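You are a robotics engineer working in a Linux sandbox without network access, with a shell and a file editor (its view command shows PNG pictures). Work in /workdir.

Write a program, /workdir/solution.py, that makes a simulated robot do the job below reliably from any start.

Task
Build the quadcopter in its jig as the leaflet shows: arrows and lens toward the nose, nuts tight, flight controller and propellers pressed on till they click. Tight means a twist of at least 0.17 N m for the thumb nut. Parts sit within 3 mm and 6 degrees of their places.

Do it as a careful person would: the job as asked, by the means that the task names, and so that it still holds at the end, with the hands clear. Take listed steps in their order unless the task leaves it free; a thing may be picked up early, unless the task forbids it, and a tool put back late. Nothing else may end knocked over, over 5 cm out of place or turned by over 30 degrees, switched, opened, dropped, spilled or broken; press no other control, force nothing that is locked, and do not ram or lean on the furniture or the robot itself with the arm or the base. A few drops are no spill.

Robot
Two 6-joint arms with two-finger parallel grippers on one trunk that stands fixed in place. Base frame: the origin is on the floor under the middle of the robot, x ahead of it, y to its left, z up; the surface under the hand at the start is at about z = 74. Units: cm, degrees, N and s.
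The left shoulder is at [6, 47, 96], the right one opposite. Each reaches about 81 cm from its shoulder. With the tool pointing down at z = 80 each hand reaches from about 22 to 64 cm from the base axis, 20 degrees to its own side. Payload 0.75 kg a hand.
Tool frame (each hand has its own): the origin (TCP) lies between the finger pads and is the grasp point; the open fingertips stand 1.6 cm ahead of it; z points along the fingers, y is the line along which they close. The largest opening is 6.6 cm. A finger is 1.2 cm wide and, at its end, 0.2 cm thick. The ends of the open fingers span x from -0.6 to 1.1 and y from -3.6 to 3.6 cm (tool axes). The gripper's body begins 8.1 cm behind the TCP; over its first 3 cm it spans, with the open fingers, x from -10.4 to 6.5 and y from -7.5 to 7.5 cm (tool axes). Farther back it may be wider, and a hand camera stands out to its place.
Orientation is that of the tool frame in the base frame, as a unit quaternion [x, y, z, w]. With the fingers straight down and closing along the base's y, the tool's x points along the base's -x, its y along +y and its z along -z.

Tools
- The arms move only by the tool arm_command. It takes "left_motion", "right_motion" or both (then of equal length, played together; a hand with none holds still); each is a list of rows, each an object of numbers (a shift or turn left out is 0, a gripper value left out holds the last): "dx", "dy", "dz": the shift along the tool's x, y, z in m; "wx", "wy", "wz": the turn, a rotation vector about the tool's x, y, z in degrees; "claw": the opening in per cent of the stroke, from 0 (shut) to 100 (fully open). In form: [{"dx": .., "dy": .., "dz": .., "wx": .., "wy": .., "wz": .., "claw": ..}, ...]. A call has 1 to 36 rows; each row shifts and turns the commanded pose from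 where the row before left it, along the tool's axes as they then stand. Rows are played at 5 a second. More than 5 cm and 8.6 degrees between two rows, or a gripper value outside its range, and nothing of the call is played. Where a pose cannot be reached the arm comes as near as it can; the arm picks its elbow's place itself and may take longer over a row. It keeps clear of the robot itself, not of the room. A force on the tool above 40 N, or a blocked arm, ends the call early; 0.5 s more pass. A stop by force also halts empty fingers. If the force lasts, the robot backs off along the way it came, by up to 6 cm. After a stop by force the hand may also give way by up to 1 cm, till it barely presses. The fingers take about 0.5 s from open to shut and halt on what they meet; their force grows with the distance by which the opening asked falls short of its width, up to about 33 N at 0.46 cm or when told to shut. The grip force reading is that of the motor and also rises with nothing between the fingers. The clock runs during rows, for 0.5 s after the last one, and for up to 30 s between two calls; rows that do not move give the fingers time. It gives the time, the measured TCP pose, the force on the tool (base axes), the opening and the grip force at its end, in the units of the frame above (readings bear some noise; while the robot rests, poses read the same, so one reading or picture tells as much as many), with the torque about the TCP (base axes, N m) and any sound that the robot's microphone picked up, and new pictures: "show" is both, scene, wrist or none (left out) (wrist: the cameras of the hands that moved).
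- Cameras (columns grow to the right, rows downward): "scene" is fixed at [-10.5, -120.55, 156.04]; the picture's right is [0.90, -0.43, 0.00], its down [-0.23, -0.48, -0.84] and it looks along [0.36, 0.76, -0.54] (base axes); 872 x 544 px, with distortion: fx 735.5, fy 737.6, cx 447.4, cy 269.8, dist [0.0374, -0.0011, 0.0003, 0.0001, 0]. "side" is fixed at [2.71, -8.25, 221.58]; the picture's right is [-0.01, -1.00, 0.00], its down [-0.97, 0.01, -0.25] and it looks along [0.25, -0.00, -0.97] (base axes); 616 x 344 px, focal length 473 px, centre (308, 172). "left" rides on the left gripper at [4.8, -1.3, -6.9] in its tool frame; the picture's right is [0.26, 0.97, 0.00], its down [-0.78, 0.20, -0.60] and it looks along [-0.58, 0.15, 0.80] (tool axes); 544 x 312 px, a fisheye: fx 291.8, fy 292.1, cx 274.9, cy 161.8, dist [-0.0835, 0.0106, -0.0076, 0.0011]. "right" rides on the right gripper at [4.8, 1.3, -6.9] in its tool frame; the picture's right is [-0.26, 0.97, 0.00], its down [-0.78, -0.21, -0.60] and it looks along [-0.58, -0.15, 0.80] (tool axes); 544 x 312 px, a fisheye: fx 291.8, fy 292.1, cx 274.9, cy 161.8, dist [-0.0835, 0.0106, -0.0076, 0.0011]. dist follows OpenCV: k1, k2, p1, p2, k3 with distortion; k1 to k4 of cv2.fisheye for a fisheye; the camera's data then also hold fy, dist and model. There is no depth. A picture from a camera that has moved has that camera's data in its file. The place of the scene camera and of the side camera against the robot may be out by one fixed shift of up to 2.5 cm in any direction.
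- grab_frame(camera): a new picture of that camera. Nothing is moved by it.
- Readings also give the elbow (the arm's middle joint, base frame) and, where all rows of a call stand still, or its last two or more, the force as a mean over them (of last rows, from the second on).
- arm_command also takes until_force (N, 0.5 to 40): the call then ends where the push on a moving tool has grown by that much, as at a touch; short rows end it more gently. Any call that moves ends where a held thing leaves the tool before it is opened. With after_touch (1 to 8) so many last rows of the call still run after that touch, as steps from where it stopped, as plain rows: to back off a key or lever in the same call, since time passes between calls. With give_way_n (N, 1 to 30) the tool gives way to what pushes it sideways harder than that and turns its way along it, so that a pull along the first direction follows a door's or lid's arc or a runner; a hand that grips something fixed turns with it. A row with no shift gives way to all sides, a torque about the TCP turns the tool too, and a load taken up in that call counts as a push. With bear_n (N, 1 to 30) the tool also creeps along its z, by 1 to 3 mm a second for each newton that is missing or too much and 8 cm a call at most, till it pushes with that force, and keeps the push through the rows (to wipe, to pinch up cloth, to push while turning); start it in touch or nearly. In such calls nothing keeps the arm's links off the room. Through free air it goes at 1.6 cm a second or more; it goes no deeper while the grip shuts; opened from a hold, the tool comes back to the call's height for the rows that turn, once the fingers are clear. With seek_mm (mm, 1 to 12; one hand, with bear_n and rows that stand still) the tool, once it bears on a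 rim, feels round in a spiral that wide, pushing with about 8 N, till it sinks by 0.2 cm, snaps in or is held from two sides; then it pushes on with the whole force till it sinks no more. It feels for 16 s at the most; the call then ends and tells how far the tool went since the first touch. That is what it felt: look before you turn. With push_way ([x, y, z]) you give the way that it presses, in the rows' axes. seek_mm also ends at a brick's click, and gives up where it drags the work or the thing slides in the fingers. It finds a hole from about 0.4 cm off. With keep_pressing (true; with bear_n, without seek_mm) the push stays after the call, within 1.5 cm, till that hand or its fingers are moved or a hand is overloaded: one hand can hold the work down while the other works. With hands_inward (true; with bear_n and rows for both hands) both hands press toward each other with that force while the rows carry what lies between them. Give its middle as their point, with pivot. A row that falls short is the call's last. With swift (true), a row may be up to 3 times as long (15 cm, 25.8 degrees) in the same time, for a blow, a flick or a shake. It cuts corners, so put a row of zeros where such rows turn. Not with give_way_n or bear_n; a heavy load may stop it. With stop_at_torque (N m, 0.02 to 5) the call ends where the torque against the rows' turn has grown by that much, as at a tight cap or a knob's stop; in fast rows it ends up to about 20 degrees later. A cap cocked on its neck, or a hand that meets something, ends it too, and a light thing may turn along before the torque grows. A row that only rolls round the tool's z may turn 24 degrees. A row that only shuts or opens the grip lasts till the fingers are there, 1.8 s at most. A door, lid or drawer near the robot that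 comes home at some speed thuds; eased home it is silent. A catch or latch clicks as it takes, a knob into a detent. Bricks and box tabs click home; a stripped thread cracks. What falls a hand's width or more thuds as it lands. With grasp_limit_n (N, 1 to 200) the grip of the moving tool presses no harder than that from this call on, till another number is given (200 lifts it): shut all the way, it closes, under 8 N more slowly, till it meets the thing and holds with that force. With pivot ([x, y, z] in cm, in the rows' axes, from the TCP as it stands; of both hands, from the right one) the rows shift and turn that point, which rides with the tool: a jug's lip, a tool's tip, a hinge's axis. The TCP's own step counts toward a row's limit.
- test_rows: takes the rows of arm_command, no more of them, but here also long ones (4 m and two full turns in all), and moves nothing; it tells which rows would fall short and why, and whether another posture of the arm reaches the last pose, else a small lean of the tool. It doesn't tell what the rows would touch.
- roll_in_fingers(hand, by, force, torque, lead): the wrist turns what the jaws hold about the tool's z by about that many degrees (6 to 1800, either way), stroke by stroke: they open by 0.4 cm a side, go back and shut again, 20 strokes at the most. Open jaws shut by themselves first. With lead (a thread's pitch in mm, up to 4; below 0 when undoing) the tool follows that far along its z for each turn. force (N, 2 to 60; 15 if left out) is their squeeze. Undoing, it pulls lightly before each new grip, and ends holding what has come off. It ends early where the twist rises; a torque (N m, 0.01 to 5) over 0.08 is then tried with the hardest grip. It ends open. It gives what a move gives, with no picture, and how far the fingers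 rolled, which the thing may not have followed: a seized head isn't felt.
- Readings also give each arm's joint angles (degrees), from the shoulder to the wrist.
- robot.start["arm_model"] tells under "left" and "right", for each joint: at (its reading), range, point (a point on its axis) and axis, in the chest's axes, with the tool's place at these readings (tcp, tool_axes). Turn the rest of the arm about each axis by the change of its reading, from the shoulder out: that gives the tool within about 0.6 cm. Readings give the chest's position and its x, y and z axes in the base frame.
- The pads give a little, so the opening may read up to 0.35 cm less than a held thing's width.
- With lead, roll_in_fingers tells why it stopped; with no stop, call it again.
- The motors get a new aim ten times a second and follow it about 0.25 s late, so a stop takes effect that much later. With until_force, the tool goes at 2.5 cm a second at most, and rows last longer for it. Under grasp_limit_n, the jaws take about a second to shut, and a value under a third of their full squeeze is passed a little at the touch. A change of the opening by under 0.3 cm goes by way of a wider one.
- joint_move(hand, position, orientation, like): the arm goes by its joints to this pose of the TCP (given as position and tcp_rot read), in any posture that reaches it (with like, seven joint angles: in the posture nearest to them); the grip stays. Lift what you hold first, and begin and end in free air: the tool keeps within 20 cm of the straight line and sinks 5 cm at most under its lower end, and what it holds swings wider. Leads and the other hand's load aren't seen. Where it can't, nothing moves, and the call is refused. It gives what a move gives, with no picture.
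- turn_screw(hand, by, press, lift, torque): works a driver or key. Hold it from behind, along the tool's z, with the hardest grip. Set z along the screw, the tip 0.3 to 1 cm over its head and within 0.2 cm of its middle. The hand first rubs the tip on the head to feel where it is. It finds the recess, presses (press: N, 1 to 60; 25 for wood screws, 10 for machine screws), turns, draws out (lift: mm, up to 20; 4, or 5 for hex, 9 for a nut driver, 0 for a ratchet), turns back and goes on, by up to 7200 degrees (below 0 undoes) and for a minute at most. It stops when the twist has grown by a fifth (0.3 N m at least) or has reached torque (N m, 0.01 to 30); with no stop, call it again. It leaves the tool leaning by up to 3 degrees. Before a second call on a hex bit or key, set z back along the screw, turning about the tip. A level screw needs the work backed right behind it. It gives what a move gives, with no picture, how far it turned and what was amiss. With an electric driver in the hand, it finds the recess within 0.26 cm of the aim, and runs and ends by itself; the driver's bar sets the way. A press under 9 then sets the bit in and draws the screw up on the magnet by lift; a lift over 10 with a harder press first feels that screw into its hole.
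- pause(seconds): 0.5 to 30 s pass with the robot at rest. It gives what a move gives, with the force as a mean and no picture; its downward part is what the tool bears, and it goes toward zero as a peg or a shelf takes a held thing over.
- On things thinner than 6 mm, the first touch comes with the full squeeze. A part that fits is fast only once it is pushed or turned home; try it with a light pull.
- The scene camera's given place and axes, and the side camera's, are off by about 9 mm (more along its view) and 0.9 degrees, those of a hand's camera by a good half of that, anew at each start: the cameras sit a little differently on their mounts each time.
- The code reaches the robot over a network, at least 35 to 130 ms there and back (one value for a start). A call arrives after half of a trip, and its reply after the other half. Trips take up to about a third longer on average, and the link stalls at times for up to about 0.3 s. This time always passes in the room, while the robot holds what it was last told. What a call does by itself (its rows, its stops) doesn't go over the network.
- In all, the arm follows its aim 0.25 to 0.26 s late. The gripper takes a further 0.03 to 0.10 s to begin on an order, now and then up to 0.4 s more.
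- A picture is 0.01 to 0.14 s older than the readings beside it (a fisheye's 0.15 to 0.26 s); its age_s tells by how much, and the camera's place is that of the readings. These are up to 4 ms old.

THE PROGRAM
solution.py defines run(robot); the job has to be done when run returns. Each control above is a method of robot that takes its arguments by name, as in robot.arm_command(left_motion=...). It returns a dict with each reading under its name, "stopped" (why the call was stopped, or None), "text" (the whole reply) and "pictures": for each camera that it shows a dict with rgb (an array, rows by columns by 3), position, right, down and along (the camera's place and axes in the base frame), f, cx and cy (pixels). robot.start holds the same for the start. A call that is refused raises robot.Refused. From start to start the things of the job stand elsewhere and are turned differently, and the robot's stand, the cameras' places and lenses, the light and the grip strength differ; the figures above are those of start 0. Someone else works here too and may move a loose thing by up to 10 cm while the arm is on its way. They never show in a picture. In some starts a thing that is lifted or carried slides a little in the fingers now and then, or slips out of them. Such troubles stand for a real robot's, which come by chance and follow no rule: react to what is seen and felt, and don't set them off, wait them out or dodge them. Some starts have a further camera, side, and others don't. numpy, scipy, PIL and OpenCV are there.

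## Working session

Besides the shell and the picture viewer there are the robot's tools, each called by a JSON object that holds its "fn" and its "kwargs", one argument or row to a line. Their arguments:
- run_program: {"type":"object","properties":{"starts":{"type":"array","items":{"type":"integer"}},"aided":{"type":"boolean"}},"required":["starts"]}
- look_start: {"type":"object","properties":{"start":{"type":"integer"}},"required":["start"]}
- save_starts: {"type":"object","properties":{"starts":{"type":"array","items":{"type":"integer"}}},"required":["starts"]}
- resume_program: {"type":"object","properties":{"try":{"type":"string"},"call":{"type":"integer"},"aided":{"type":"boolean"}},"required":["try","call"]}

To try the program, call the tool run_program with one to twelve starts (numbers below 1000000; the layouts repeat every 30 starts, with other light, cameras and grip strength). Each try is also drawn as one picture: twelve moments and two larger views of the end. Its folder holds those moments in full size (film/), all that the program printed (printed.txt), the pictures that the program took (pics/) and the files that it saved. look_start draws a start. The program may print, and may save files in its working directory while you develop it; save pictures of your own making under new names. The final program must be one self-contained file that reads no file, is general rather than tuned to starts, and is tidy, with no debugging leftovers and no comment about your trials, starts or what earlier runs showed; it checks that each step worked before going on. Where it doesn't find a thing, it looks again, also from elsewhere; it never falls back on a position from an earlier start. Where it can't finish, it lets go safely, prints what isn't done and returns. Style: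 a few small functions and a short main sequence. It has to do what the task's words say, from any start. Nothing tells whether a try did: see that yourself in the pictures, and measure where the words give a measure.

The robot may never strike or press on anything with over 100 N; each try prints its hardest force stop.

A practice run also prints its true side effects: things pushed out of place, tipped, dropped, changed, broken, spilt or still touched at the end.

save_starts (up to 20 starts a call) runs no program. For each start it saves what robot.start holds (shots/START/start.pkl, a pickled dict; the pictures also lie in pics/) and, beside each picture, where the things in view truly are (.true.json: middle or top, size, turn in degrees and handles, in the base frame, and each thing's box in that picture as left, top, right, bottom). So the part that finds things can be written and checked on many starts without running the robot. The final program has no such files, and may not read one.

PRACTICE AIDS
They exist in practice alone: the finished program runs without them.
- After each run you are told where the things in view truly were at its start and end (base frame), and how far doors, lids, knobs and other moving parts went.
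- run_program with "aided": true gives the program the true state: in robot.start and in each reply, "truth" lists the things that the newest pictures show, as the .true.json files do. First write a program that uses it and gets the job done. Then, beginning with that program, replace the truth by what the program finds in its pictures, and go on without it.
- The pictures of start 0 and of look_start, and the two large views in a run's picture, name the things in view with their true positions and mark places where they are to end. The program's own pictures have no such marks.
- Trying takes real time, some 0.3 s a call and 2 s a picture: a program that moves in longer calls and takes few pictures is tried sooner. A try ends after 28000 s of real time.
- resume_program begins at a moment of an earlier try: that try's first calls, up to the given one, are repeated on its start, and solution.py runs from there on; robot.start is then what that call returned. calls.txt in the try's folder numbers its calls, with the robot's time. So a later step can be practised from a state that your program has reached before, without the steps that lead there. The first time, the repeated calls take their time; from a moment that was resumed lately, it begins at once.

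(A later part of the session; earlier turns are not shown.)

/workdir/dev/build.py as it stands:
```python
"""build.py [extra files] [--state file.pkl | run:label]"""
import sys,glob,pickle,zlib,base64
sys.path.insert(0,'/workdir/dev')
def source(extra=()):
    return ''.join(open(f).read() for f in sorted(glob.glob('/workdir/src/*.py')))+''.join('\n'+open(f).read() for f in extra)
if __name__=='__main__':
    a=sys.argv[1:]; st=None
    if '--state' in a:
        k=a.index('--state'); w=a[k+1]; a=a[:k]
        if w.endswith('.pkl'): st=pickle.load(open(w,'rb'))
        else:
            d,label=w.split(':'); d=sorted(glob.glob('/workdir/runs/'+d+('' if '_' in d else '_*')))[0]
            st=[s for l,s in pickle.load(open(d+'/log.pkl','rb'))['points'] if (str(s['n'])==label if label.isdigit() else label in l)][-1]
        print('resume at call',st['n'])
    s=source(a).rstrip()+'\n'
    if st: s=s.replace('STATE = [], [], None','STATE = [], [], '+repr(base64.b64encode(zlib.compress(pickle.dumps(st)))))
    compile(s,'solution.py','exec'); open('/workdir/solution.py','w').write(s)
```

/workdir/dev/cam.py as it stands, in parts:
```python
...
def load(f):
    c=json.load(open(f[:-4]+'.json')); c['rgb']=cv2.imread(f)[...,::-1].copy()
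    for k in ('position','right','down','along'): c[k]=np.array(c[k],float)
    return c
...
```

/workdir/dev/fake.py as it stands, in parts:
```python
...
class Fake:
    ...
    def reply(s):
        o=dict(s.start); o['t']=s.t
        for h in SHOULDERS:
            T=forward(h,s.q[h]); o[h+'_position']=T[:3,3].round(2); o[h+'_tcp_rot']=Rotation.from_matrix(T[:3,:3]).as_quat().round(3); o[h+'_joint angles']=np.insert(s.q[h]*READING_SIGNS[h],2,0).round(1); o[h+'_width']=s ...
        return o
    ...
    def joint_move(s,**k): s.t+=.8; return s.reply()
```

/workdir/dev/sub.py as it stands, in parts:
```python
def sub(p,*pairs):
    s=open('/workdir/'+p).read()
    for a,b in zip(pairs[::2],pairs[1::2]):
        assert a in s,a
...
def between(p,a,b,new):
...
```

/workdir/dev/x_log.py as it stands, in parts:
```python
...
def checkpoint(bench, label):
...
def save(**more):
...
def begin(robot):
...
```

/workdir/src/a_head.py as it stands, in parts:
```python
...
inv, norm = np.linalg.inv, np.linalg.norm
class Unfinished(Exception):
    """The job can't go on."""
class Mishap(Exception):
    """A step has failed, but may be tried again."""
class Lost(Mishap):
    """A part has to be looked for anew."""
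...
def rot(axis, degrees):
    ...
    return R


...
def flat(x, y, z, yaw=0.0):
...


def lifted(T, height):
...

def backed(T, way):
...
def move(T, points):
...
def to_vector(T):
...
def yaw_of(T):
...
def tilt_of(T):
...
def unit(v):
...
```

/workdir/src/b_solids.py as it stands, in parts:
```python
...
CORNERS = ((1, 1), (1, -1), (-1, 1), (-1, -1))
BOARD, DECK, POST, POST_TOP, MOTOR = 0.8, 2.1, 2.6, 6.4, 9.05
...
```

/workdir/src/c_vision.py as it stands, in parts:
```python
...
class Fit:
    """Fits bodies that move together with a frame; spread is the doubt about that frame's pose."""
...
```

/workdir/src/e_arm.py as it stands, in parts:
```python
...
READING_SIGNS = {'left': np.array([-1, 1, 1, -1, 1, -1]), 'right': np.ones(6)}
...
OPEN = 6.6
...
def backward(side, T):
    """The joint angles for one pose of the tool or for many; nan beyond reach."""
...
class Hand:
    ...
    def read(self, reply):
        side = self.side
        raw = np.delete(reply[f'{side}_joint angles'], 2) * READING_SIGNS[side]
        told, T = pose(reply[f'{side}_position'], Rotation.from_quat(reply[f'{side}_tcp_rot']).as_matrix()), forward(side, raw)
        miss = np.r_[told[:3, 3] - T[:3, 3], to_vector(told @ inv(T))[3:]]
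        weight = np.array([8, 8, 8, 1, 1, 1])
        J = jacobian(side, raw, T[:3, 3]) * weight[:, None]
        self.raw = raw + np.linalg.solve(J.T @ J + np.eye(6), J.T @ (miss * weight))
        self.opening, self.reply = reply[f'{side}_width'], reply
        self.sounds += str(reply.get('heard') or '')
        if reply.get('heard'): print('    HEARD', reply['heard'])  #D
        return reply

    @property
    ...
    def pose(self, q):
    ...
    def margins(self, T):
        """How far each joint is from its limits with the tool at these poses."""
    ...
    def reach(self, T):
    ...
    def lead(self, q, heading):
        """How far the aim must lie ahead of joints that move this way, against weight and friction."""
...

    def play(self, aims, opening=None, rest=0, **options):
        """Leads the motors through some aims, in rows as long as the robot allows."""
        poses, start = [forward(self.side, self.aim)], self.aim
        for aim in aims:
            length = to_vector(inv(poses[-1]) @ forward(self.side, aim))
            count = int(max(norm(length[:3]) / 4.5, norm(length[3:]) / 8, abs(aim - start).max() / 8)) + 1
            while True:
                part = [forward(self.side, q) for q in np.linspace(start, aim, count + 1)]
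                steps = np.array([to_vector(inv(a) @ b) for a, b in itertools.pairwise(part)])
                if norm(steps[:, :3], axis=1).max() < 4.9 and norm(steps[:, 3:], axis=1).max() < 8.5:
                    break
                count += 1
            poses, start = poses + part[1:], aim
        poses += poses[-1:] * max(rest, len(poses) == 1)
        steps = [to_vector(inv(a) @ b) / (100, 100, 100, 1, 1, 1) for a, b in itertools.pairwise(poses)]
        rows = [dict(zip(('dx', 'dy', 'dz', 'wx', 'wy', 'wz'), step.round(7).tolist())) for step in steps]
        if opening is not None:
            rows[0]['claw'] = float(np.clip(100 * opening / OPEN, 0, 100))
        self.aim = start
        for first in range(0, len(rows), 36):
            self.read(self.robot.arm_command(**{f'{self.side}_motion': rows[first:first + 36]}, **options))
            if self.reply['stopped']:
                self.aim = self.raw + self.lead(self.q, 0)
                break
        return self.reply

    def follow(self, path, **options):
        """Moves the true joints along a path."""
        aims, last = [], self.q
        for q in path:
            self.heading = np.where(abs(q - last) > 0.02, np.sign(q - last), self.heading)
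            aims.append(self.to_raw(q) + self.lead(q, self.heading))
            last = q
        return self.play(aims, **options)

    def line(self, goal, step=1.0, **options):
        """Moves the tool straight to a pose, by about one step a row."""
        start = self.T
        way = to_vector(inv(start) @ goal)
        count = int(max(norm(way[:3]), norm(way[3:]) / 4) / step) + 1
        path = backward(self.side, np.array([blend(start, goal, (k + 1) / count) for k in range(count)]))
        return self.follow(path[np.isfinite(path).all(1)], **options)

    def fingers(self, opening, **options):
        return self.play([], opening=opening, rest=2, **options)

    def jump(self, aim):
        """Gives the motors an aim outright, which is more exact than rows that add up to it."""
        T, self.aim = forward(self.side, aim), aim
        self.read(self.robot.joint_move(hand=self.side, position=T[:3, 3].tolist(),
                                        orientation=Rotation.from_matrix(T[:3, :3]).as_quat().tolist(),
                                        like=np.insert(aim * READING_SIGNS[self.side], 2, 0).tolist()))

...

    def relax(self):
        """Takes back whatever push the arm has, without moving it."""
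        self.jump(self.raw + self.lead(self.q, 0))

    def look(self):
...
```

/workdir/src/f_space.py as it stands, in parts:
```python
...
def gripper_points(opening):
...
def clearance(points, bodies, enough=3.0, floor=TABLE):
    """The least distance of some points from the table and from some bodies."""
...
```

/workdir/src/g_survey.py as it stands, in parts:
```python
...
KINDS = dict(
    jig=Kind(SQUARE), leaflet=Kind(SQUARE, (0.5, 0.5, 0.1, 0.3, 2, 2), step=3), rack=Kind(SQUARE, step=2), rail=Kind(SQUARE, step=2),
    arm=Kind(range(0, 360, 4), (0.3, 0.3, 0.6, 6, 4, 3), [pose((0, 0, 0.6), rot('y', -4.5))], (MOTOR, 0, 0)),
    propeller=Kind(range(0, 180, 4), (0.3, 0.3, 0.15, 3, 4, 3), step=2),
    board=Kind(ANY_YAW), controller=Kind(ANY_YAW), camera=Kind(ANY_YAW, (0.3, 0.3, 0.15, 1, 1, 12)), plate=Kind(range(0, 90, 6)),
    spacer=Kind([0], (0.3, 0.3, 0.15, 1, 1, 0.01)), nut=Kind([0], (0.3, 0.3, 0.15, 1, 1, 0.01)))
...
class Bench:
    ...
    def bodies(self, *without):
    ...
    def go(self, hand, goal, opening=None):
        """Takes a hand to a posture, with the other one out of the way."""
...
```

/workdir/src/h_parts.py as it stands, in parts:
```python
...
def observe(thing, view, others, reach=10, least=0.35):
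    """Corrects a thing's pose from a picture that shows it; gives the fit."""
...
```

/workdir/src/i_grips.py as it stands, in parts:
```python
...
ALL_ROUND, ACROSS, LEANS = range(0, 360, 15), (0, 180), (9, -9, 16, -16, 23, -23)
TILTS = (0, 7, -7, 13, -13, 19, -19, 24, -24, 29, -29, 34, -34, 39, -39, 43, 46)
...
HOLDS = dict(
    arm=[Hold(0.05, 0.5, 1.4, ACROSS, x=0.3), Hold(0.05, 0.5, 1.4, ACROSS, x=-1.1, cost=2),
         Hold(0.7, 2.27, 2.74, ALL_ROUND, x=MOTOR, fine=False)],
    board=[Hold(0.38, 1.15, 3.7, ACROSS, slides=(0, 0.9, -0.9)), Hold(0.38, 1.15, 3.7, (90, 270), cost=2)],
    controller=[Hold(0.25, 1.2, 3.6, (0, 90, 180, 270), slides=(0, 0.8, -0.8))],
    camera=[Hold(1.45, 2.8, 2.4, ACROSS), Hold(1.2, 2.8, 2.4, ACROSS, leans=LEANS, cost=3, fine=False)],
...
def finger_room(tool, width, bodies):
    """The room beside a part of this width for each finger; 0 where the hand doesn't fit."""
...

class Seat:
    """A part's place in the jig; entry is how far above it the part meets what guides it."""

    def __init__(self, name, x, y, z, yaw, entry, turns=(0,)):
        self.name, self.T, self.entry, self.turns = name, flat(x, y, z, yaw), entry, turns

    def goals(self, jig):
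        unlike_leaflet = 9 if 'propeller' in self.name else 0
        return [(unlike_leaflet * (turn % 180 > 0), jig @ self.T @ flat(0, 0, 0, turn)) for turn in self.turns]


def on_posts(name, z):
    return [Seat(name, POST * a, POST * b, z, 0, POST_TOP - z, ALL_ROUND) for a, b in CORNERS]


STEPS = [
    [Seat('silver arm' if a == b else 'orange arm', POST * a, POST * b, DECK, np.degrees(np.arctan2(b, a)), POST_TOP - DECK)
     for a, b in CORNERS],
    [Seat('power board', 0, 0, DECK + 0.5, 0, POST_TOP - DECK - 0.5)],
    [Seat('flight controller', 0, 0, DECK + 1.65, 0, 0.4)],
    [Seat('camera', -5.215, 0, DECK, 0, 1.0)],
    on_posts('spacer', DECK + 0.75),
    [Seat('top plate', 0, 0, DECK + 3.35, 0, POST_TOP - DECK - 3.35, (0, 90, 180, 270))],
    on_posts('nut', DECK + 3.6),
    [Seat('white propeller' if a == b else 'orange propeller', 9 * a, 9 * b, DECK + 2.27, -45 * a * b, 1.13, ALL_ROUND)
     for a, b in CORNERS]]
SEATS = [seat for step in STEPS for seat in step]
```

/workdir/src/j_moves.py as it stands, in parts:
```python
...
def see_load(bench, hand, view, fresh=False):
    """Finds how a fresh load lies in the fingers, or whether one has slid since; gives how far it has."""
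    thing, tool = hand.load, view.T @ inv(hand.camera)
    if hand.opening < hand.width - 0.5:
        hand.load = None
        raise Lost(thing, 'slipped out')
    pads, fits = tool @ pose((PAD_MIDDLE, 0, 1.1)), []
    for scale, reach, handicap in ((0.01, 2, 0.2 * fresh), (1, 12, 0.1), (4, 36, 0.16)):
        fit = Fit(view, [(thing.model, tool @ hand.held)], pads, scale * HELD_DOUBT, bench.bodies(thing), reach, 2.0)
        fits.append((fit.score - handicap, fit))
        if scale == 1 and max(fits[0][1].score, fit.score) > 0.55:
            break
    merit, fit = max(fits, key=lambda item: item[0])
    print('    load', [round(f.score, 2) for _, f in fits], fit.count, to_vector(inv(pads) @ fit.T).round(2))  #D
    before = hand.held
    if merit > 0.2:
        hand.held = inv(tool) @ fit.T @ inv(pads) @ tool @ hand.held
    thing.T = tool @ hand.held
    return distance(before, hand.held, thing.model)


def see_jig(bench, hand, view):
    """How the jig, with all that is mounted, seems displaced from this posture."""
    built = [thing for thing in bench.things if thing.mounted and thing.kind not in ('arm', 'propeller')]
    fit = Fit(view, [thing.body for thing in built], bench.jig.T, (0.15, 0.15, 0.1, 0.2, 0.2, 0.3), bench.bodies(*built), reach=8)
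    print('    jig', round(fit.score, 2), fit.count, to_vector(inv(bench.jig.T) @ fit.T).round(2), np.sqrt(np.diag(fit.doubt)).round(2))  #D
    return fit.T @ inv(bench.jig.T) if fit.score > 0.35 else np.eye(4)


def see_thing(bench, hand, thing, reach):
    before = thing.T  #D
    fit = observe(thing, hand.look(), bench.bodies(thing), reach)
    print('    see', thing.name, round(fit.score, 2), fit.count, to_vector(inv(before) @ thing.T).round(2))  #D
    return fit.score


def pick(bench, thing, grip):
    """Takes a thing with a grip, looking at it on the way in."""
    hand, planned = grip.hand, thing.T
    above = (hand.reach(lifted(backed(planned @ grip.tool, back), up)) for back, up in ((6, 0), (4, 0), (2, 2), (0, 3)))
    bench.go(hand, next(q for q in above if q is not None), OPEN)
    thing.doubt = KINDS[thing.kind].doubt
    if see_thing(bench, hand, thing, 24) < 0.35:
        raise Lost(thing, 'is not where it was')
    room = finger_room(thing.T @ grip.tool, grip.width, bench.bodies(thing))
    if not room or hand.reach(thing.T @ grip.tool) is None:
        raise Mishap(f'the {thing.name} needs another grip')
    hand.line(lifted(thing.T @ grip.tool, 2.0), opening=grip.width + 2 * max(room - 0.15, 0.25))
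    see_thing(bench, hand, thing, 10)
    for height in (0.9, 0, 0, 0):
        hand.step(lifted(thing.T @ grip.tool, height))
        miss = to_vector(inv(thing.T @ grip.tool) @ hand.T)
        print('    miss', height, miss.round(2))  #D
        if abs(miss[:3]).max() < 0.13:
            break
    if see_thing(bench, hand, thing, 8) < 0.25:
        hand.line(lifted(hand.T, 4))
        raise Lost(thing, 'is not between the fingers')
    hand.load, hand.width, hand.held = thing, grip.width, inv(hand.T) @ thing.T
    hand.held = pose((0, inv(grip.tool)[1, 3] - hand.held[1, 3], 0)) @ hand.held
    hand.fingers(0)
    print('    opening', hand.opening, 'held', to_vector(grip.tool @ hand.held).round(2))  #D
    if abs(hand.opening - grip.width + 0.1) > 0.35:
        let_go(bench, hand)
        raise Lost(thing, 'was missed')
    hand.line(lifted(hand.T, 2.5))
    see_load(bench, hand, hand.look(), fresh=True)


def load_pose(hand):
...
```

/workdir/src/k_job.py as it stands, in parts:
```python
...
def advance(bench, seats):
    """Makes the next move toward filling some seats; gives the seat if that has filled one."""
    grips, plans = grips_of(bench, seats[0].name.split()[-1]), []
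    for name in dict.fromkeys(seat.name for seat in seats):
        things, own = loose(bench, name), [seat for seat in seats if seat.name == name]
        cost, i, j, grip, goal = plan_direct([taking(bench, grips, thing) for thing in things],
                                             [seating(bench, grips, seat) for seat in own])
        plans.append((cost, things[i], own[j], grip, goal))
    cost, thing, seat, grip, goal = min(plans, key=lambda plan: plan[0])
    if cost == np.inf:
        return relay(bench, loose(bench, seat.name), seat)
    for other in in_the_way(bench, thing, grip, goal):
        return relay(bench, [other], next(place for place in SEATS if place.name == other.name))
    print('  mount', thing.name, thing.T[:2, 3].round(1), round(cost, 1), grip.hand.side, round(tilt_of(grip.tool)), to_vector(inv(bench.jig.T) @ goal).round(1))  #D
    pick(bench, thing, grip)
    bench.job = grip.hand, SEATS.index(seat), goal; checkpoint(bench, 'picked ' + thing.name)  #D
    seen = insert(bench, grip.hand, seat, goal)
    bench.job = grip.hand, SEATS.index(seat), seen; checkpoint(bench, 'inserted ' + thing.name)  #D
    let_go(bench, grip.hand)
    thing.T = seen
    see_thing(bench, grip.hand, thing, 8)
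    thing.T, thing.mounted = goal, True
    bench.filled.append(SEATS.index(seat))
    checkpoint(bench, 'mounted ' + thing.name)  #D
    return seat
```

View /tmp/a.png

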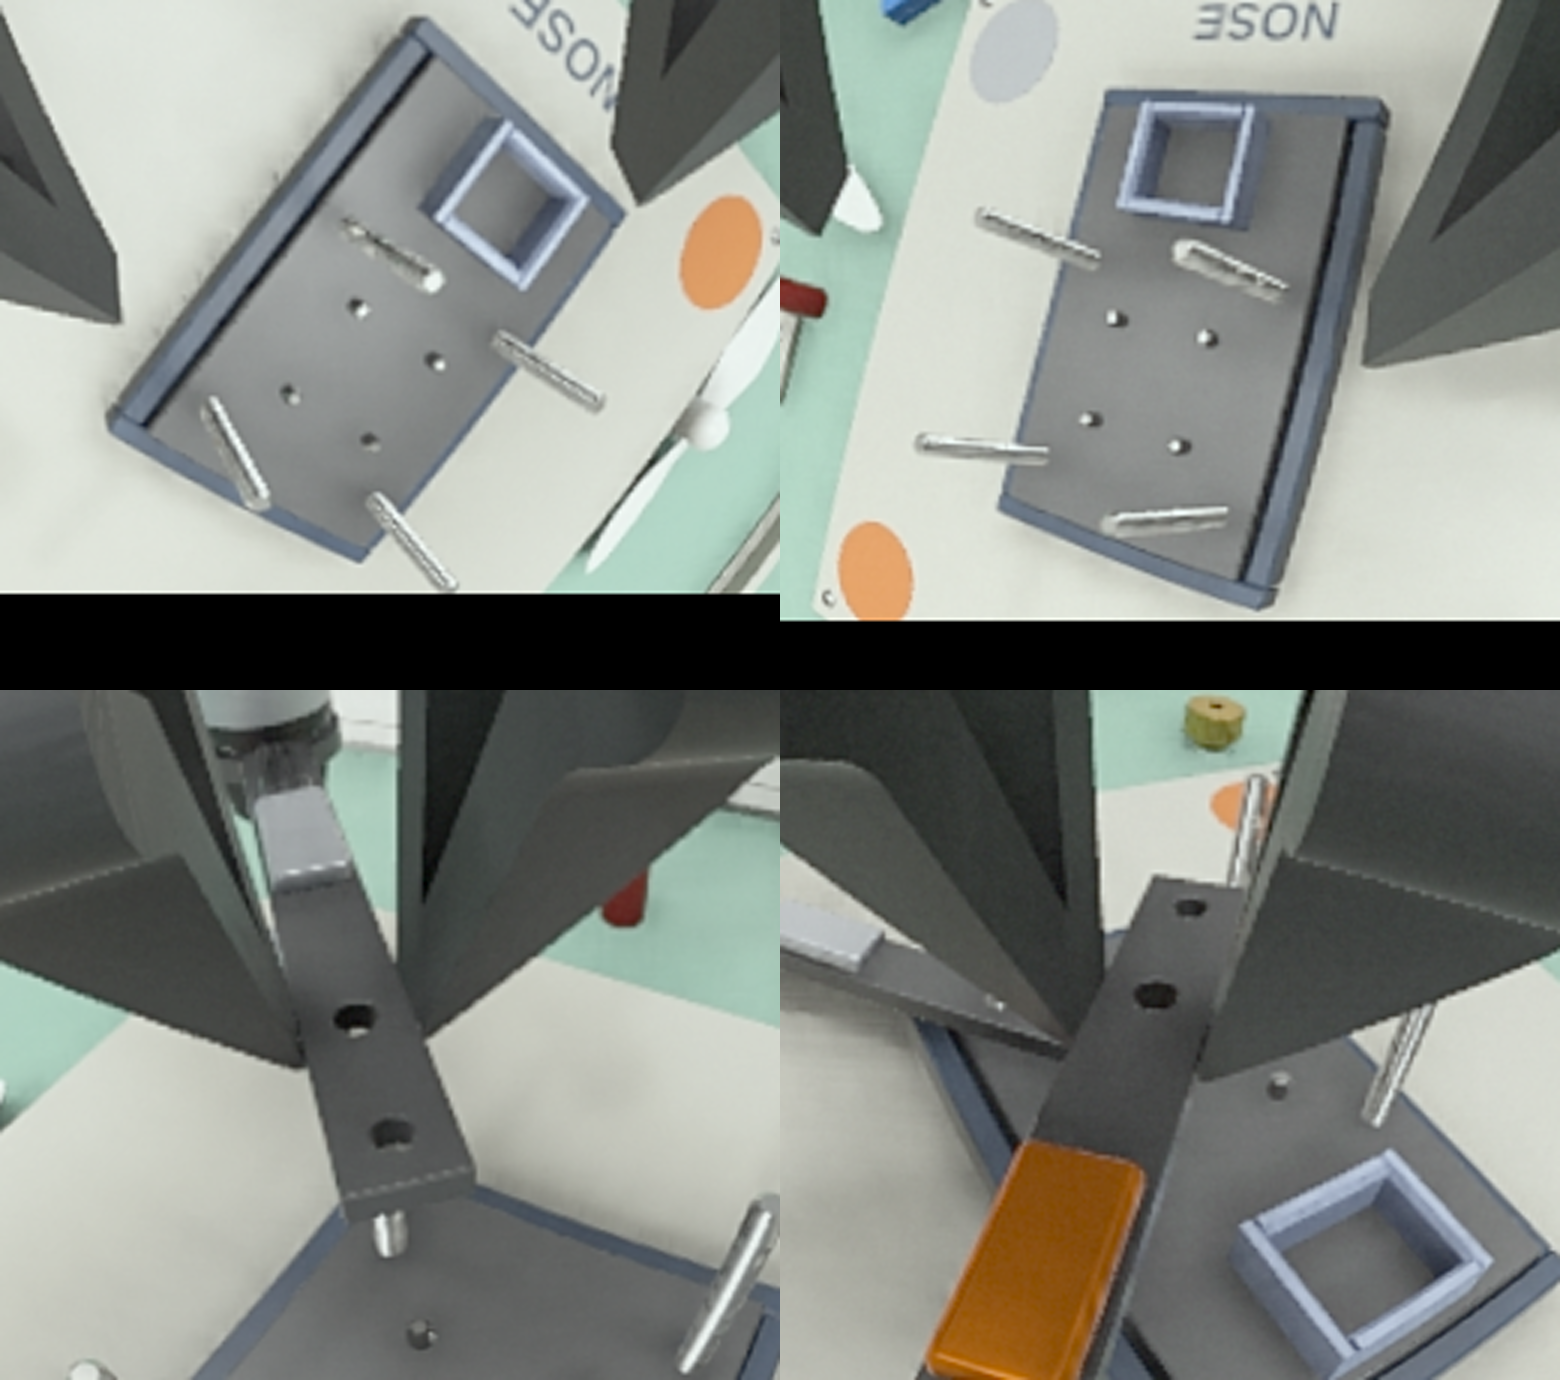

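```bash
cd /workdir && python3 - <<'E'
import sys; sys.path.insert(0,'/workdir/dev')
from sub import *
# --- the arm: one place for sending
between('src/e_arm.py',"        self.aim = start\n        for first","    def follow",'''        self.aim = start
        for first in range(0, len(rows), 36):
            self.send('arm_command', **{f'{self.side}_motion': rows[first:first + 36]}, **options)

''')
sub('src/e_arm.py',"    def play(self, aims,",'''    def send(self, tool, **arguments):
        """Makes a call, and raises a mishap if it was cut short or the load has gone."""
        try:
            self.read(getattr(self.robot, tool)(**arguments))
            trouble = self.reply['stopped']
        except self.robot.Refused as refusal:
            trouble = str(refusal)
        if trouble:
            self.aim = self.raw + self.lead(self.q, 0)
        if self.load and self.opening < self.width - 0.5:
            thing, self.load = self.load, None
            thing.T = self.T @ self.held
            raise Lost(thing, 'slipped out')
        if trouble:
            raise Mishap(trouble)

    def play(self, aims,''',
'''        self.read(self.robot.joint_move(hand=self.side, position=T[:3, 3].tolist(),
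                                        orientation=Rotation.from_matrix(T[:3, :3]).as_quat().tolist(),
                                        like=np.insert(aim * READING_SIGNS[self.side], 2, 0).tolist()))''',
'''        self.send('joint_move', hand=self.side, position=T[:3, 3].tolist(),
                  orientation=Rotation.from_matrix(T[:3, :3]).as_quat().tolist(),
                  like=np.insert(aim * READING_SIGNS[self.side], 2, 0).tolist())''',
"        return self.play(aims, **options)","        self.play(aims, **options)",
"        return self.follow(path[","        self.follow(path[",
"        return self.play([], opening","        self.play([], opening",
"        if reply.get('heard'): print('    HEARD', reply['heard'])  #D\n        return reply\n","        if reply.get('heard'): print('    HEARD', reply['heard'])  #D\n",
"    def relax(self):",'''    def close_in(self, goal, tolerance=0.13):
        """Comes down on a pose, and again with a better aim for as long as the tool ends off it."""
        bias = np.zeros(3)
        for _ in range(4):
            self.step(pose((0, 0, 0.9) - bias) @ goal)
            self.step(pose(-bias) @ goal)
            miss = (self.T - goal)[:3, 3]
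            print('    miss', (10 * miss).round(1))  #D
            if abs(miss).max() < tolerance:
                break
            bias = np.clip(bias + 0.6 * miss, -0.3, 0.3)

    def relax(self):''')
between('src/i_grips.py','class Seat:',None,'''class Seat:
    """A part's place in the jig. The part meets its guide at entry above that, and slides travel down it."""

    def __init__(self, name, x, y, z, yaw=0, entry=None, travel=None, turns=(0,), carrier=None):
        self.name, self.T, self.turns, self.carrier = name, flat(x, y, z, yaw), turns, carrier
        self.entry = entry or POST_TOP - z
        self.travel = travel or self.entry

    def goals(self, jig):
        unlike_leaflet = 9 if 'propeller' in self.name else 0
        return [(unlike_leaflet * (turn % 180 > 0), jig @ self.T @ flat(0, 0, 0, turn)) for turn in self.turns]


# In the leaflet's order. A part that sits on a carrier clicks onto it.
STEPS = [
    [Seat('silver arm' if a == b else 'orange arm', POST * a, POST * b, DECK, np.degrees(np.arctan2(b, a))) for a, b in CORNERS],
    [Seat('power board', 0, 0, DECK + 0.5)],
    [Seat('flight controller', 0, 0, DECK + 1.65, entry=0.4, carrier='board')],
    [Seat('camera', -5.215, 0, DECK, entry=1.0)],
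    [Seat('spacer', POST * a, POST * b, DECK + 0.75, turns=ALL_ROUND) for a, b in CORNERS],
    [Seat('top plate', 0, 0, DECK + 3.35, turns=(0, 90, 180, 270))],
    [Seat('nut', POST * a, POST * b, DECK + 3.6, travel=0.24, turns=ALL_ROUND) for a, b in CORNERS],
    [Seat('white propeller' if a == b else 'orange propeller', 9 * a, 9 * b, DECK + 2.27, -45 * a * b, entry=1.11,
          turns=ALL_ROUND, carrier='arm') for a, b in CORNERS]]
SEATS = [seat for step in STEPS for seat in step]
''')
between('src/j_moves.py','def see_jig',None,'''def see_thing(bench, hand, thing, reach):
    before = thing.T  #D
    fit = observe(thing, hand.look(), bench.bodies(thing), reach)
    print('    see', thing.name, round(fit.score, 2), fit.count, to_vector(inv(before) @ thing.T).round(2))  #D
    return fit.score


def pick(bench, thing, grip):
    """Takes a thing with a grip, looking at it on the way in."""
    hand, planned = grip.hand, thing.T
    above = (hand.reach(lifted(backed(planned @ grip.tool, back), up)) for back, up in ((6, 0), (4, 0), (2, 2), (0, 3)))
    bench.go(hand, next(q for q in above if q is not None), OPEN)
    thing.doubt = KINDS[thing.kind].doubt
    if see_thing(bench, hand, thing, 24) < 0.35:
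        raise Lost(thing, 'is not where it was')
    room = finger_room(thing.T @ grip.tool, grip.width, bench.bodies(thing))
    if not room or hand.reach(thing.T @ grip.tool) is None:
        raise Mishap(f'the {thing.name} needs another grip')
    hand.line(lifted(thing.T @ grip.tool, 2.0), opening=grip.width + 2 * max(room - 0.15, 0.25))
    if see_thing(bench, hand, thing, 10) < 0.35:
        raise Lost(thing, 'is not under the fingers')
    hand.close_in(thing.T @ grip.tool)
    if see_thing(bench, hand, thing, 8) < 0.3:
        raise Lost(thing, 'is not between the fingers')
    held = inv(hand.T) @ thing.T
    hand.fingers(0)
    print('    opening', hand.opening, 'held', to_vector(grip.tool @ held).round(2))  #D
    if abs(hand.opening - grip.width + 0.1) > 0.35:
        hand.fingers(grip.width + 2 * room)
        raise Lost(thing, 'was missed')
    hand.load, hand.width, hand.held = thing, grip.width, pose((0, inv(grip.tool)[1, 3] - held[1, 3], 0)) @ held
    draw_up(bench, hand)
    see_load(bench, hand, hand.look(), fresh=True)


def load_pose(hand):
    return hand.T @ hand.held


def draw_up(bench, hand):
    """Lifts the hand straight up, and its load clear of the posts."""
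    x, y, z = move(inv(bench.jig.T), load_pose(hand)[:3, 3]) if hand.load else (0, 0, np.inf)
    hand.line(lifted(hand.T, max(2.5, (POST_TOP + 1 - z) * (max(abs(x), abs(y)) < 4))))


def lower(hand, goal, height):
    """Steps the load down to a height over a pose; gives how far off that it ends."""
    hand.step(lifted(goal, height) @ inv(hand.held), steady=True)
    miss = (load_pose(hand) - lifted(goal, height))[:3, 3]
    print('    lower %.2f' % height, (10 * miss).round(1), hand.reply[f'{hand.side}_contact_force'])  #D
    return miss


def descend(hand, goal, depths):
    """Lowers the load to ever greater depths under a pose for as long as it follows; gives the depth reached."""
    for depth in depths:
        lag = lower(hand, goal, -depth)[2]
        if lag > (0.26 if depth < 1 else 0.6):
            break
    return depth - lag


def carry(bench, hand, goal, height):
    """Brings the load to a height over its goal, and looks how it lies in the fingers then."""
    for _ in range(3):
        q = hand.reach(lifted(goal, height) @ inv(hand.held))
        if q is None:
            raise Mishap(f'the {hand.load.name} lies badly in the fingers')
        bench.go(hand, q)
        view = hand.look()
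        if see_load(bench, hand, view) < 0.5:
            break
    return view


def open_up(bench, hand, thing):
    """Takes back any push, and opens the fingers round a thing as far as there is room."""
    hand.relax()
    hand.fingers(hand.opening + 2 * np.clip(finger_room(hand.T, hand.opening, bench.bodies(thing)), 0.3, 0.55))


def let_go(bench, hand):
    thing, hand.load = hand.load, None
    thing.T, thing.doubt = load_pose(hand), KINDS[thing.kind].doubt
    open_up(bench, hand, thing)
    hand.line(lifted(hand.T, 3.5))
    return thing


def set_down(bench, hand, spot):
    carry(bench, hand, spot, 2.5)
    hand.step(lifted(spot, 1.0) @ inv(hand.held))
    descend(hand, spot, (-0.2, 0.15, 0.4, 0.65))
    thing = let_go(bench, hand)
    if see_thing(bench, hand, thing, 12) < 0.35:
        raise Lost(thing, 'is not where it was put')


# ---------------------------------------------------------------- mounting a part

PLAY = dict(board=(0.08, 0.08, 0.04, 0.3, 0.3, 1), arm=(0.12, 0.12, 0.08, 0.5, 0.4, 2))
PITCH, LEAST_TWIST = 0.08, 0.17


def see_goal(bench, view, seat, goal):
    """A goal as this picture shows it: by the jig, and by the seat's carrier, since that has some play."""
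    built = [thing for thing in bench.things if thing.mounted and thing.kind not in ('arm', 'propeller')]
    fit = Fit(view, [thing.body for thing in built], bench.jig.T, (0.15, 0.15, 0.1, 0.2, 0.2, 0.3), bench.bodies(*built), 8)
    print('    jig', round(fit.score, 2), fit.count, to_vector(inv(bench.jig.T) @ fit.T).round(2))  #D
    shift = fit.T @ inv(bench.jig.T) if fit.score > 0.35 else np.eye(4)
    if seat.carrier:
        carrier = min((thing for thing in bench.things if thing.mounted and thing.kind == seat.carrier),
                      key=lambda thing: norm((thing.T - goal)[:2, 3]))
        T = shift @ carrier.T
        fit = Fit(view, [(carrier.model, T)], T, PLAY[seat.carrier], bench.bodies(carrier), 14, 2.0)
        print('    carrier', round(fit.score, 2), fit.count, to_vector(inv(T) @ fit.T).round(2))  #D
        shift = fit.T @ inv(carrier.T) if fit.score > 0.35 else shift
    return shift @ goal


def line_up(bench, hand, seat, goal, drifts):
    """Rehearses the way down just above the guide and notes the hand's drift; gives the guide's mouth as seen."""
    mouth = lifted(see_goal(bench, carry(bench, hand, goal, seat.entry + 1.4), seat, goal), seat.entry)
    for _ in range(2):
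        aim = pose(-np.mean(drifts, 0)) @ mouth
        hand.step(lifted(aim, 1.4) @ inv(hand.held))
        drifts.append(lower(hand, aim, 0.35))
        view = hand.look()
        see_load(bench, hand, view)
        mouth = lifted(see_goal(bench, view, seat, goal), seat.entry)
    return mouth


def feel_mouth(hand, mouth, drift):
    """Touches the guide beside its middle. A picture errs most along its line of sight, so the mouth is moved that way."""
    aim = pose(0.3 * unit(hand.T[:3, 1] * (1, 1, 0)) - drift) @ mouth
    hand.step(lifted(aim, 0.85) @ inv(hand.held))
    depth = descend(hand, aim, (0.35, 0.6, 0.85)) + drift[2]
    sight = (load_pose(hand) - hand.T @ hand.camera)[:3, 3]
    print('   mouth lies deeper by', round(depth, 2))  #D
    return pose(-depth * np.r_[np.clip(0.7 * sight[:2] / sight[2], -0.8, 0.8), 1]) @ mouth if depth < 0.55 else mouth


def insert(bench, hand, seat, goal):
    """Gets the load onto its guide by light touches round the mouth, and down it; gives the pose that it has reached."""
    depths = [0.37] + [depth for depth in (0.7, 1.5, 2.5, 3.5) if depth < seat.travel - 0.1] + [seat.travel + 0.3]
    drifts, hand.sounds = [np.zeros(3)], ''
    for attempt in range(48):
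        if attempt % 8 == 0:
            mouth = feel_mouth(hand, line_up(bench, hand, seat, goal, drifts), np.mean(drifts, 0))
        offset = rot('z', 137.5 * attempt) @ (0.032 * attempt ** 0.5, 0, 0) - np.mean(drifts, 0) * (1, 1, 0)
        aim = pose(offset) @ mouth @ flat(0, 0, 0, 0.15 * attempt ** 0.5 * np.sin(attempt))
        hand.step(lifted(aim, 0.85) @ inv(hand.held))
        depth = descend(hand, aim, depths)
        print('   attempt', attempt, 'offset', (10 * (aim - mouth)[:2, 3]).round(1), 'depth', round(depth, 2))  #D
        if depth > max(0.13, min(0.7 * seat.travel, seat.travel - 0.15) if seat.carrier else seat.travel - 0.2):
            return lifted(aim, -seat.travel)
    raise Mishap(f'the {seat.name} does not go on')


def press_home(hand, goal):
    """Presses the load ever harder on its seat till it clicks."""
    for depth in (0.6, 0.9, 1.2, 1.6, 2.0):
        if 'snap' in hand.sounds or 'click' in hand.sounds:
            return
        lower(hand, goal, -depth)
    raise Mishap(f'the {hand.load.name} does not click')


def arcs(bench, hand, nut, seated, tool):
    """The runs of yaws through which a hand can turn a nut clockwise, with the tool at this pose to it."""
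    yaws, points = np.arange(360, -360, -6), gripper_points(HOLDS['nut'][0].width + 0.7)
    tools = np.array([seated @ flat(0, 0, 0, yaw) @ tool for yaw in yaws])
    free = np.minimum(hand.margins(tools), hand.margins(lifted(tools, 2.5))).min(-1) > 3
    for k in np.flatnonzero(free[:60]):
        free[k::60] = clearance(move(tools[k], points), bench.bodies(nut), 0.3) > 0.1
    return np.split(yaws, np.flatnonzero(~(free[1:] & free[:-1])) + 1)


def turn(hand, axis, tool, yaws):
    """Turns what the fingers hold through some yaws, following its thread; gives the twist at the end."""
    hand.follow(backward(hand.side, np.array([axis @ flat(0, 0, PITCH * yaw / 360, yaw) @ tool for yaw in yaws])))
    way = hand.T[:3, 2]
    return np.dot(hand.reply[f'{hand.side}_wrist_torque'], way) / way[2]


def start_thread(bench, hand, seated):
    """Turns a nut that has just been put on back and then forth, as far as the hand goes."""
    axis, tool = lifted(flat(*load_pose(hand)[:3, 3], yaw_of(seated)), -0.2), inv(hand.held)
    for yaws in arcs(bench, hand, hand.load, seated, tool):
        if 0 in yaws and len(yaws) > 5:
            turn(hand, axis, tool, yaws[yaws >= 0][::-1])
            turn(hand, axis, tool, yaws)


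def tighten(bench, nut, seated):
    """Screws a nut down stroke by stroke, till the twist has risen and stays up while the pads slip."""
    ways = [(hand, tool, max(arcs(bench, hand, nut, seated, tool), key=len)[:45])
            for hand in bench.hands for tool in (HOLDS['nut'][0].tool(0, tilt, 0, 0) for tilt in TILTS if abs(tilt) < 40)]
    hand, tool, yaws = max(ways, key=lambda way: np.log(len(way[2])) - tilt_of(way[1]) / 35)
    pieces, strokes, rises = np.array_split(yaws[1:], len(yaws) // 7 + 1), [], []
    print('   strokes', hand.side, round(tilt_of(tool)), yaws[0] - yaws[-1])  #D
    while len(strokes) * (yaws[0] - yaws[-1]) < 9 * 360:
        start = flat(0, 0, 0, yaws[0]) @ tool
        bench.go(hand, hand.reach(lifted(seated @ start, 2.3)), HOLDS['nut'][0].width + 1)
        nut.T, nut.doubt = flat(*nut.T[:3, 3], yaw_of(seated)), np.diag(np.square([0.1, 0.1, 0.05, 0.1, 0.1, 0.01]))
        if see_thing(bench, hand, nut, 8) < 0.3:
            raise Lost(nut, 'has come off its post')
        axis = flat(*nut.T[:2, 3], max(nut.T[2, 3], seated[2, 3]), yaw_of(seated))
        hand.close_in(axis @ start, 0.2)
        hand.fingers(0)
        axis, twists = lifted(axis, -0.1 - PITCH * yaws[0] / 360), []
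        for k, piece in enumerate(pieces):
            twists.append(turn(hand, axis, tool, piece))
            rises.append(twists[k] - np.median(strokes, 0)[k] if len(strokes) > 1 else 0)
            if tight := len(rises) > 3 and min(rises[-3:]) > 0.1 and max(rises[-3:]) > LEAST_TWIST:
                break
        print('    stroke', len(strokes), 'z %.2f' % (nut.T[2, 3] - seated[2, 3]), np.round(twists, 2), np.round(rises[-len(twists):], 2), hand.opening)  #D
        open_up(bench, hand, nut)
        hand.step(lifted(hand.T, 1.8))
        if tight:
            return hand
        strokes.append(twists)
        nut.T = lifted(nut.T, max(PITCH * (yaws[-1] - yaws[0]) / 360, seated[2, 3] - nut.T[2, 3]))
    raise Unfinished('a nut does not come tight')


def check_seat(bench, hand, thing, seat, goal):
    """Makes sure by a picture that a part sits in its place."""
    view = hand.look()
    thing.T = seen = see_goal(bench, view, seat, goal)
    thing.doubt = np.diag(np.square([0.15, 0.15, 0.15, 1.5, 1.5, 3]))
    fit = observe(thing, view, bench.bodies(thing))
    off = to_vector(inv(seen) @ thing.T)
    print('   check', thing.name, round(fit.score, 2), fit.count, off.round(2))  #D
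    if fit.score < 0.3 or norm(off[:3]) > 0.45 or norm(off[3:5]) > 6:
        raise Lost(thing, 'does not sit in its place')
    thing.T, thing.mounted = goal, True
    bench.filled.append(SEATS.index(seat))


def mount(bench, hand, seat, goal):
    """Fits the load to its seat."""
    thing = hand.load
    bench.job = hand, SEATS.index(seat), goal; checkpoint(bench, 'picked ' + thing.name)  #D
    reached = insert(bench, hand, seat, goal)
    bench.job = hand, SEATS.index(seat), goal, reached; checkpoint(bench, 'inserted ' + thing.name)  #D
    if seat.carrier:
        press_home(hand, reached)
    if thing.kind == 'nut':
        start_thread(bench, hand, goal)
    let_go(bench, hand)
    if thing.kind == 'nut':
        hand = tighten(bench, thing, goal)
    check_seat(bench, hand, thing, seat, goal)
    checkpoint(bench, 'mounted ' + thing.name)  #D
''')
sub('src/j_moves.py',"""    if hand.opening < hand.width - 0.5:
        hand.load = None
        raise Lost(thing, 'slipped out')
""","")
between('src/k_job.py',"    bench.job = grip.hand",None,"    mount(bench, grip.hand, seat, goal)\n")
sub('src/k_job.py',"; gives the seat if that has filled one.",".")
E
cat > dev/x_job.py <<'E'
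UNTIL = 8
def run(robot):
    robot, bench = begin(robot)
    try:
        for t in bench.things:
            if t.mounted and t is not bench.jig:
                t.T = min((g for s in SEATS if s.name == t.name for _, g in s.goals(bench.jig.T)), key=lambda g: norm(g - t.T))
        for step in STEPS[:UNTIL]:
            while seats := [seat for seat in step if SEATS.index(seat) not in bench.filled]:
                advance(bench, seats)
    except Exception:
        traceback.print_exc(file=__import__('sys').stdout)
    finally:
        save()
E
python3 dev/build.py dev/x_log.py dev/x_job.py --state 018:758
```

```text
resume at call 758
```

{"fn": "resume_program", "kwargs": {
  "try": "018_start0",
  "call": 758
}}

```text
start 0: the program ran to its end; ended at 935 s after 40 calls; force stops 0; side effects: none; picture: runs/023_start0/film.png
truly, at the start (base frame, cm): orange motor arm middle [38.1, 34.8, 75.8], turned 149.0 degrees; silver motor arm middle [30.1, 16.3, 76.3], turned 80.0 degrees; orange motor arm middle [36.8, 18.7, 76.3], turned 94.0 degrees; silver motor arm middle [48.6, 27.8, 75.8], turned -101.0 degrees; power board middle [28.4, -36.1, 74.8], turned 180.0 degrees; nose camera middle [64.3, -47.7, 75.4], turned -128.0 degrees; red spacer middle [29.1, -14.6, 75.3], turned 91.0 degrees; red spacer middle [46.9, -24.5, 75.3], turned 97.0 degrees; red spacer middle [61.3, -4.8, 75.3], turned -32.0 degrees; red spacer middle [31.6, -46.4, 75.3], turned 108.0 degrees; top plate middle [47.4, -60.9, 74.7], turned 50.0 degrees; orange propeller middle [65.9, 20.4, 74.9], turned 138.0 degrees; white propeller middle [41.0, -26.8, 74.9], turned -26.0 degrees; orange propeller middle [54.6, -46.6, 74.9], turned 142.0 degrees; white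 propeller middle [41.7, 4.8, 74.9], turned 90.0 degrees; flight controller middle [33.2, -23.6, 74.6], turned 28.0 degrees
truly, at the end (base frame, cm): orange motor arm middle [51.4, -13.4, 77.1], turned -45.0 degrees; silver motor arm middle [51.4, -2.6, 77.1], turned 45.0 degrees; orange motor arm middle [40.5, -2.8, 77.1], turned 137.0 degrees; silver motor arm middle [40.6, -13.4, 77.1], turned -135.0 degrees; power board middle [46.9, -8.1, 77.4], turned -90.0 degrees; nose camera middle [40.3, -8.1, 77.5], turned -90.0 degrees; red spacer middle [48.6, -10.7, 78.1], turned -165.0 degrees; red spacer middle [43.4, -5.5, 78.1], turned -158.0 degrees; red spacer middle [48.6, -5.4, 78.1], turned 12.0 degrees; red spacer middle [43.4, -10.7, 78.1], turned 125.0 degrees; top plate middle [46.0, -8.0, 80.1], turned 0.0 degrees; orange propeller middle [65.9, 20.4, 74.9], turned 138.0 degrees; white propeller middle [41.0, -26.8, 74.9], turned -26.0 degrees; orange propeller middle [54.6, -46.6, 74.9], turned 142.0 degrees; white propeller middle [41.7, 4.8, 74.9], turned 90.0 degrees; flight controller middle [46.0, -8.1, 78.4], turned -90.0 degrees
  mount nut [ 36.5 -50.5] 0.0 right 0 [ 2.6 -2.6  5.7  0.   0.   0. ]
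    see nut 0.56 121 [ 0.07  0.01 -0.08  0.07  0.08  0.  ]
    see nut 0.56 157 [ 0.11 -0.01 -0.24  0.03  0.28  0.  ]
    miss [-0.9  0.1 -0.1]
    see nut 0.52 188 [ 0.02 -0.01 -0.04  0.2   0.31 -0.  ]
    opening 2.07 held [ 0.07 -0.02 -0.02  0.1   0.24 -0.04]
    load [0.49, 0.51, 0.63] 124 [-0.28 -0.02  0.39  0.75 -4.37 -0.14]
[769] t=880 picked nut
    load [0.52, 0.55, 0.58] 126 [ 0.  0.  0.  0.  0. -0.]
    jig 0.87 306 [-0.05 -0.03  0.03  0.42 -0.22  0.1 ]
    lower 0.35 [-0.3  1.3  0.6] [1.4, 0.8, 1.9]
    load [0.61, 0.63] 126 [ 0.  0.  0.  0.  0. -0.]
    jig 0.88 311 [-0.03 -0.04  0.04  0.44 -0.2   0.1 ]
    lower 0.35 [0.8 0.5 0.9] [2.0, 2.0, 1.7]
    load [0.6, 0.64] 126 [0. 0. 0. 0. 0. 0.]
    jig 0.81 342 [-0.02 -0.02  0.02  0.36 -0.28  0.07]
    lower -0.35 [ 1.1 -0.5  0.8] [1.8, 0.3, 3.1]
    lower -0.60 [ 1.3 -0.4  3.1] [5.6, 2.9, 9.1]
   mouth lies deeper by 0.35
    lower -0.37 [0.4 0.7 3.9] [-3.7, -4.0, 5.8]
   attempt 0 offset [-0.1 -0.6] depth -0.02
    lower -0.37 [1.4 1.  3.6] [1.7, 0.3, 6.3]
   attempt 1 offset [-0.4 -0.4] depth 0.01
    lower -0.37 [ 2.  -0.   1.6] [1.7, 1.1, 4.1]
    lower -0.54 [1.9 0.5 3. ] [5.9, 3.4, 7.3]
   attempt 2 offset [-0.1 -1. ] depth 0.24
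[788] t=898 inserted nut
   strokes right 0 264
    see nut 0.03 163 [ 0. -0.  0.  0.  0.  0.]
Traceback (most recent call last):
  File "solution.py", line 1703, in run
    advance(bench, seats)
    ~~~~~~~^^^^^^^^^^^^^^
  File "solution.py", line 1616, in advance
    mount(bench, grip.hand, seat, goal)
    ~~~~~^^^^^^^^^^^^^^^^^^^^^^^^^^^^^^
  File "solution.py", line 1563, in mount
    hand = tighten(bench, thing, goal)
  File "solution.py", line 1517, in tighten
    raise Lost(nut, 'has come off its post')
<run_path>.Lost: a nut has come off its post
```

```bash
cd /workdir; grep -v "^    \(lower\|miss\|load\|jig\|see\)" runs/023_start0/printed.txt | cut -c1-150 | head -130
```

```text
  mount nut [ 36.5 -50.5] 0.0 right 0 [ 2.6 -2.6  5.7  0.   0.   0. ]
    opening 2.07 held [ 0.07 -0.02 -0.02  0.1   0.24 -0.04]
[769] t=880 picked nut
   mouth lies deeper by 0.35
   attempt 0 offset [-0.1 -0.6] depth -0.02
   attempt 1 offset [-0.4 -0.4] depth 0.01
   attempt 2 offset [-0.1 -1. ] depth 0.24
[788] t=898 inserted nut
   strokes right 0 264
Traceback (most recent call last):
  File "solution.py", line 1703, in run
    advance(bench, seats)
    ~~~~~~~^^^^^^^^^^^^^^
  File "solution.py", line 1616, in advance
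    mount(bench, grip.hand, seat, goal)
    ~~~~~^^^^^^^^^^^^^^^^^^^^^^^^^^^^^^
  File "solution.py", line 1563, in mount
    hand = tighten(bench, thing, goal)
  File "solution.py", line 1517, in tighten
    raise Lost(nut, 'has come off its post')
<run_path>.Lost: a nut has come off its post
```

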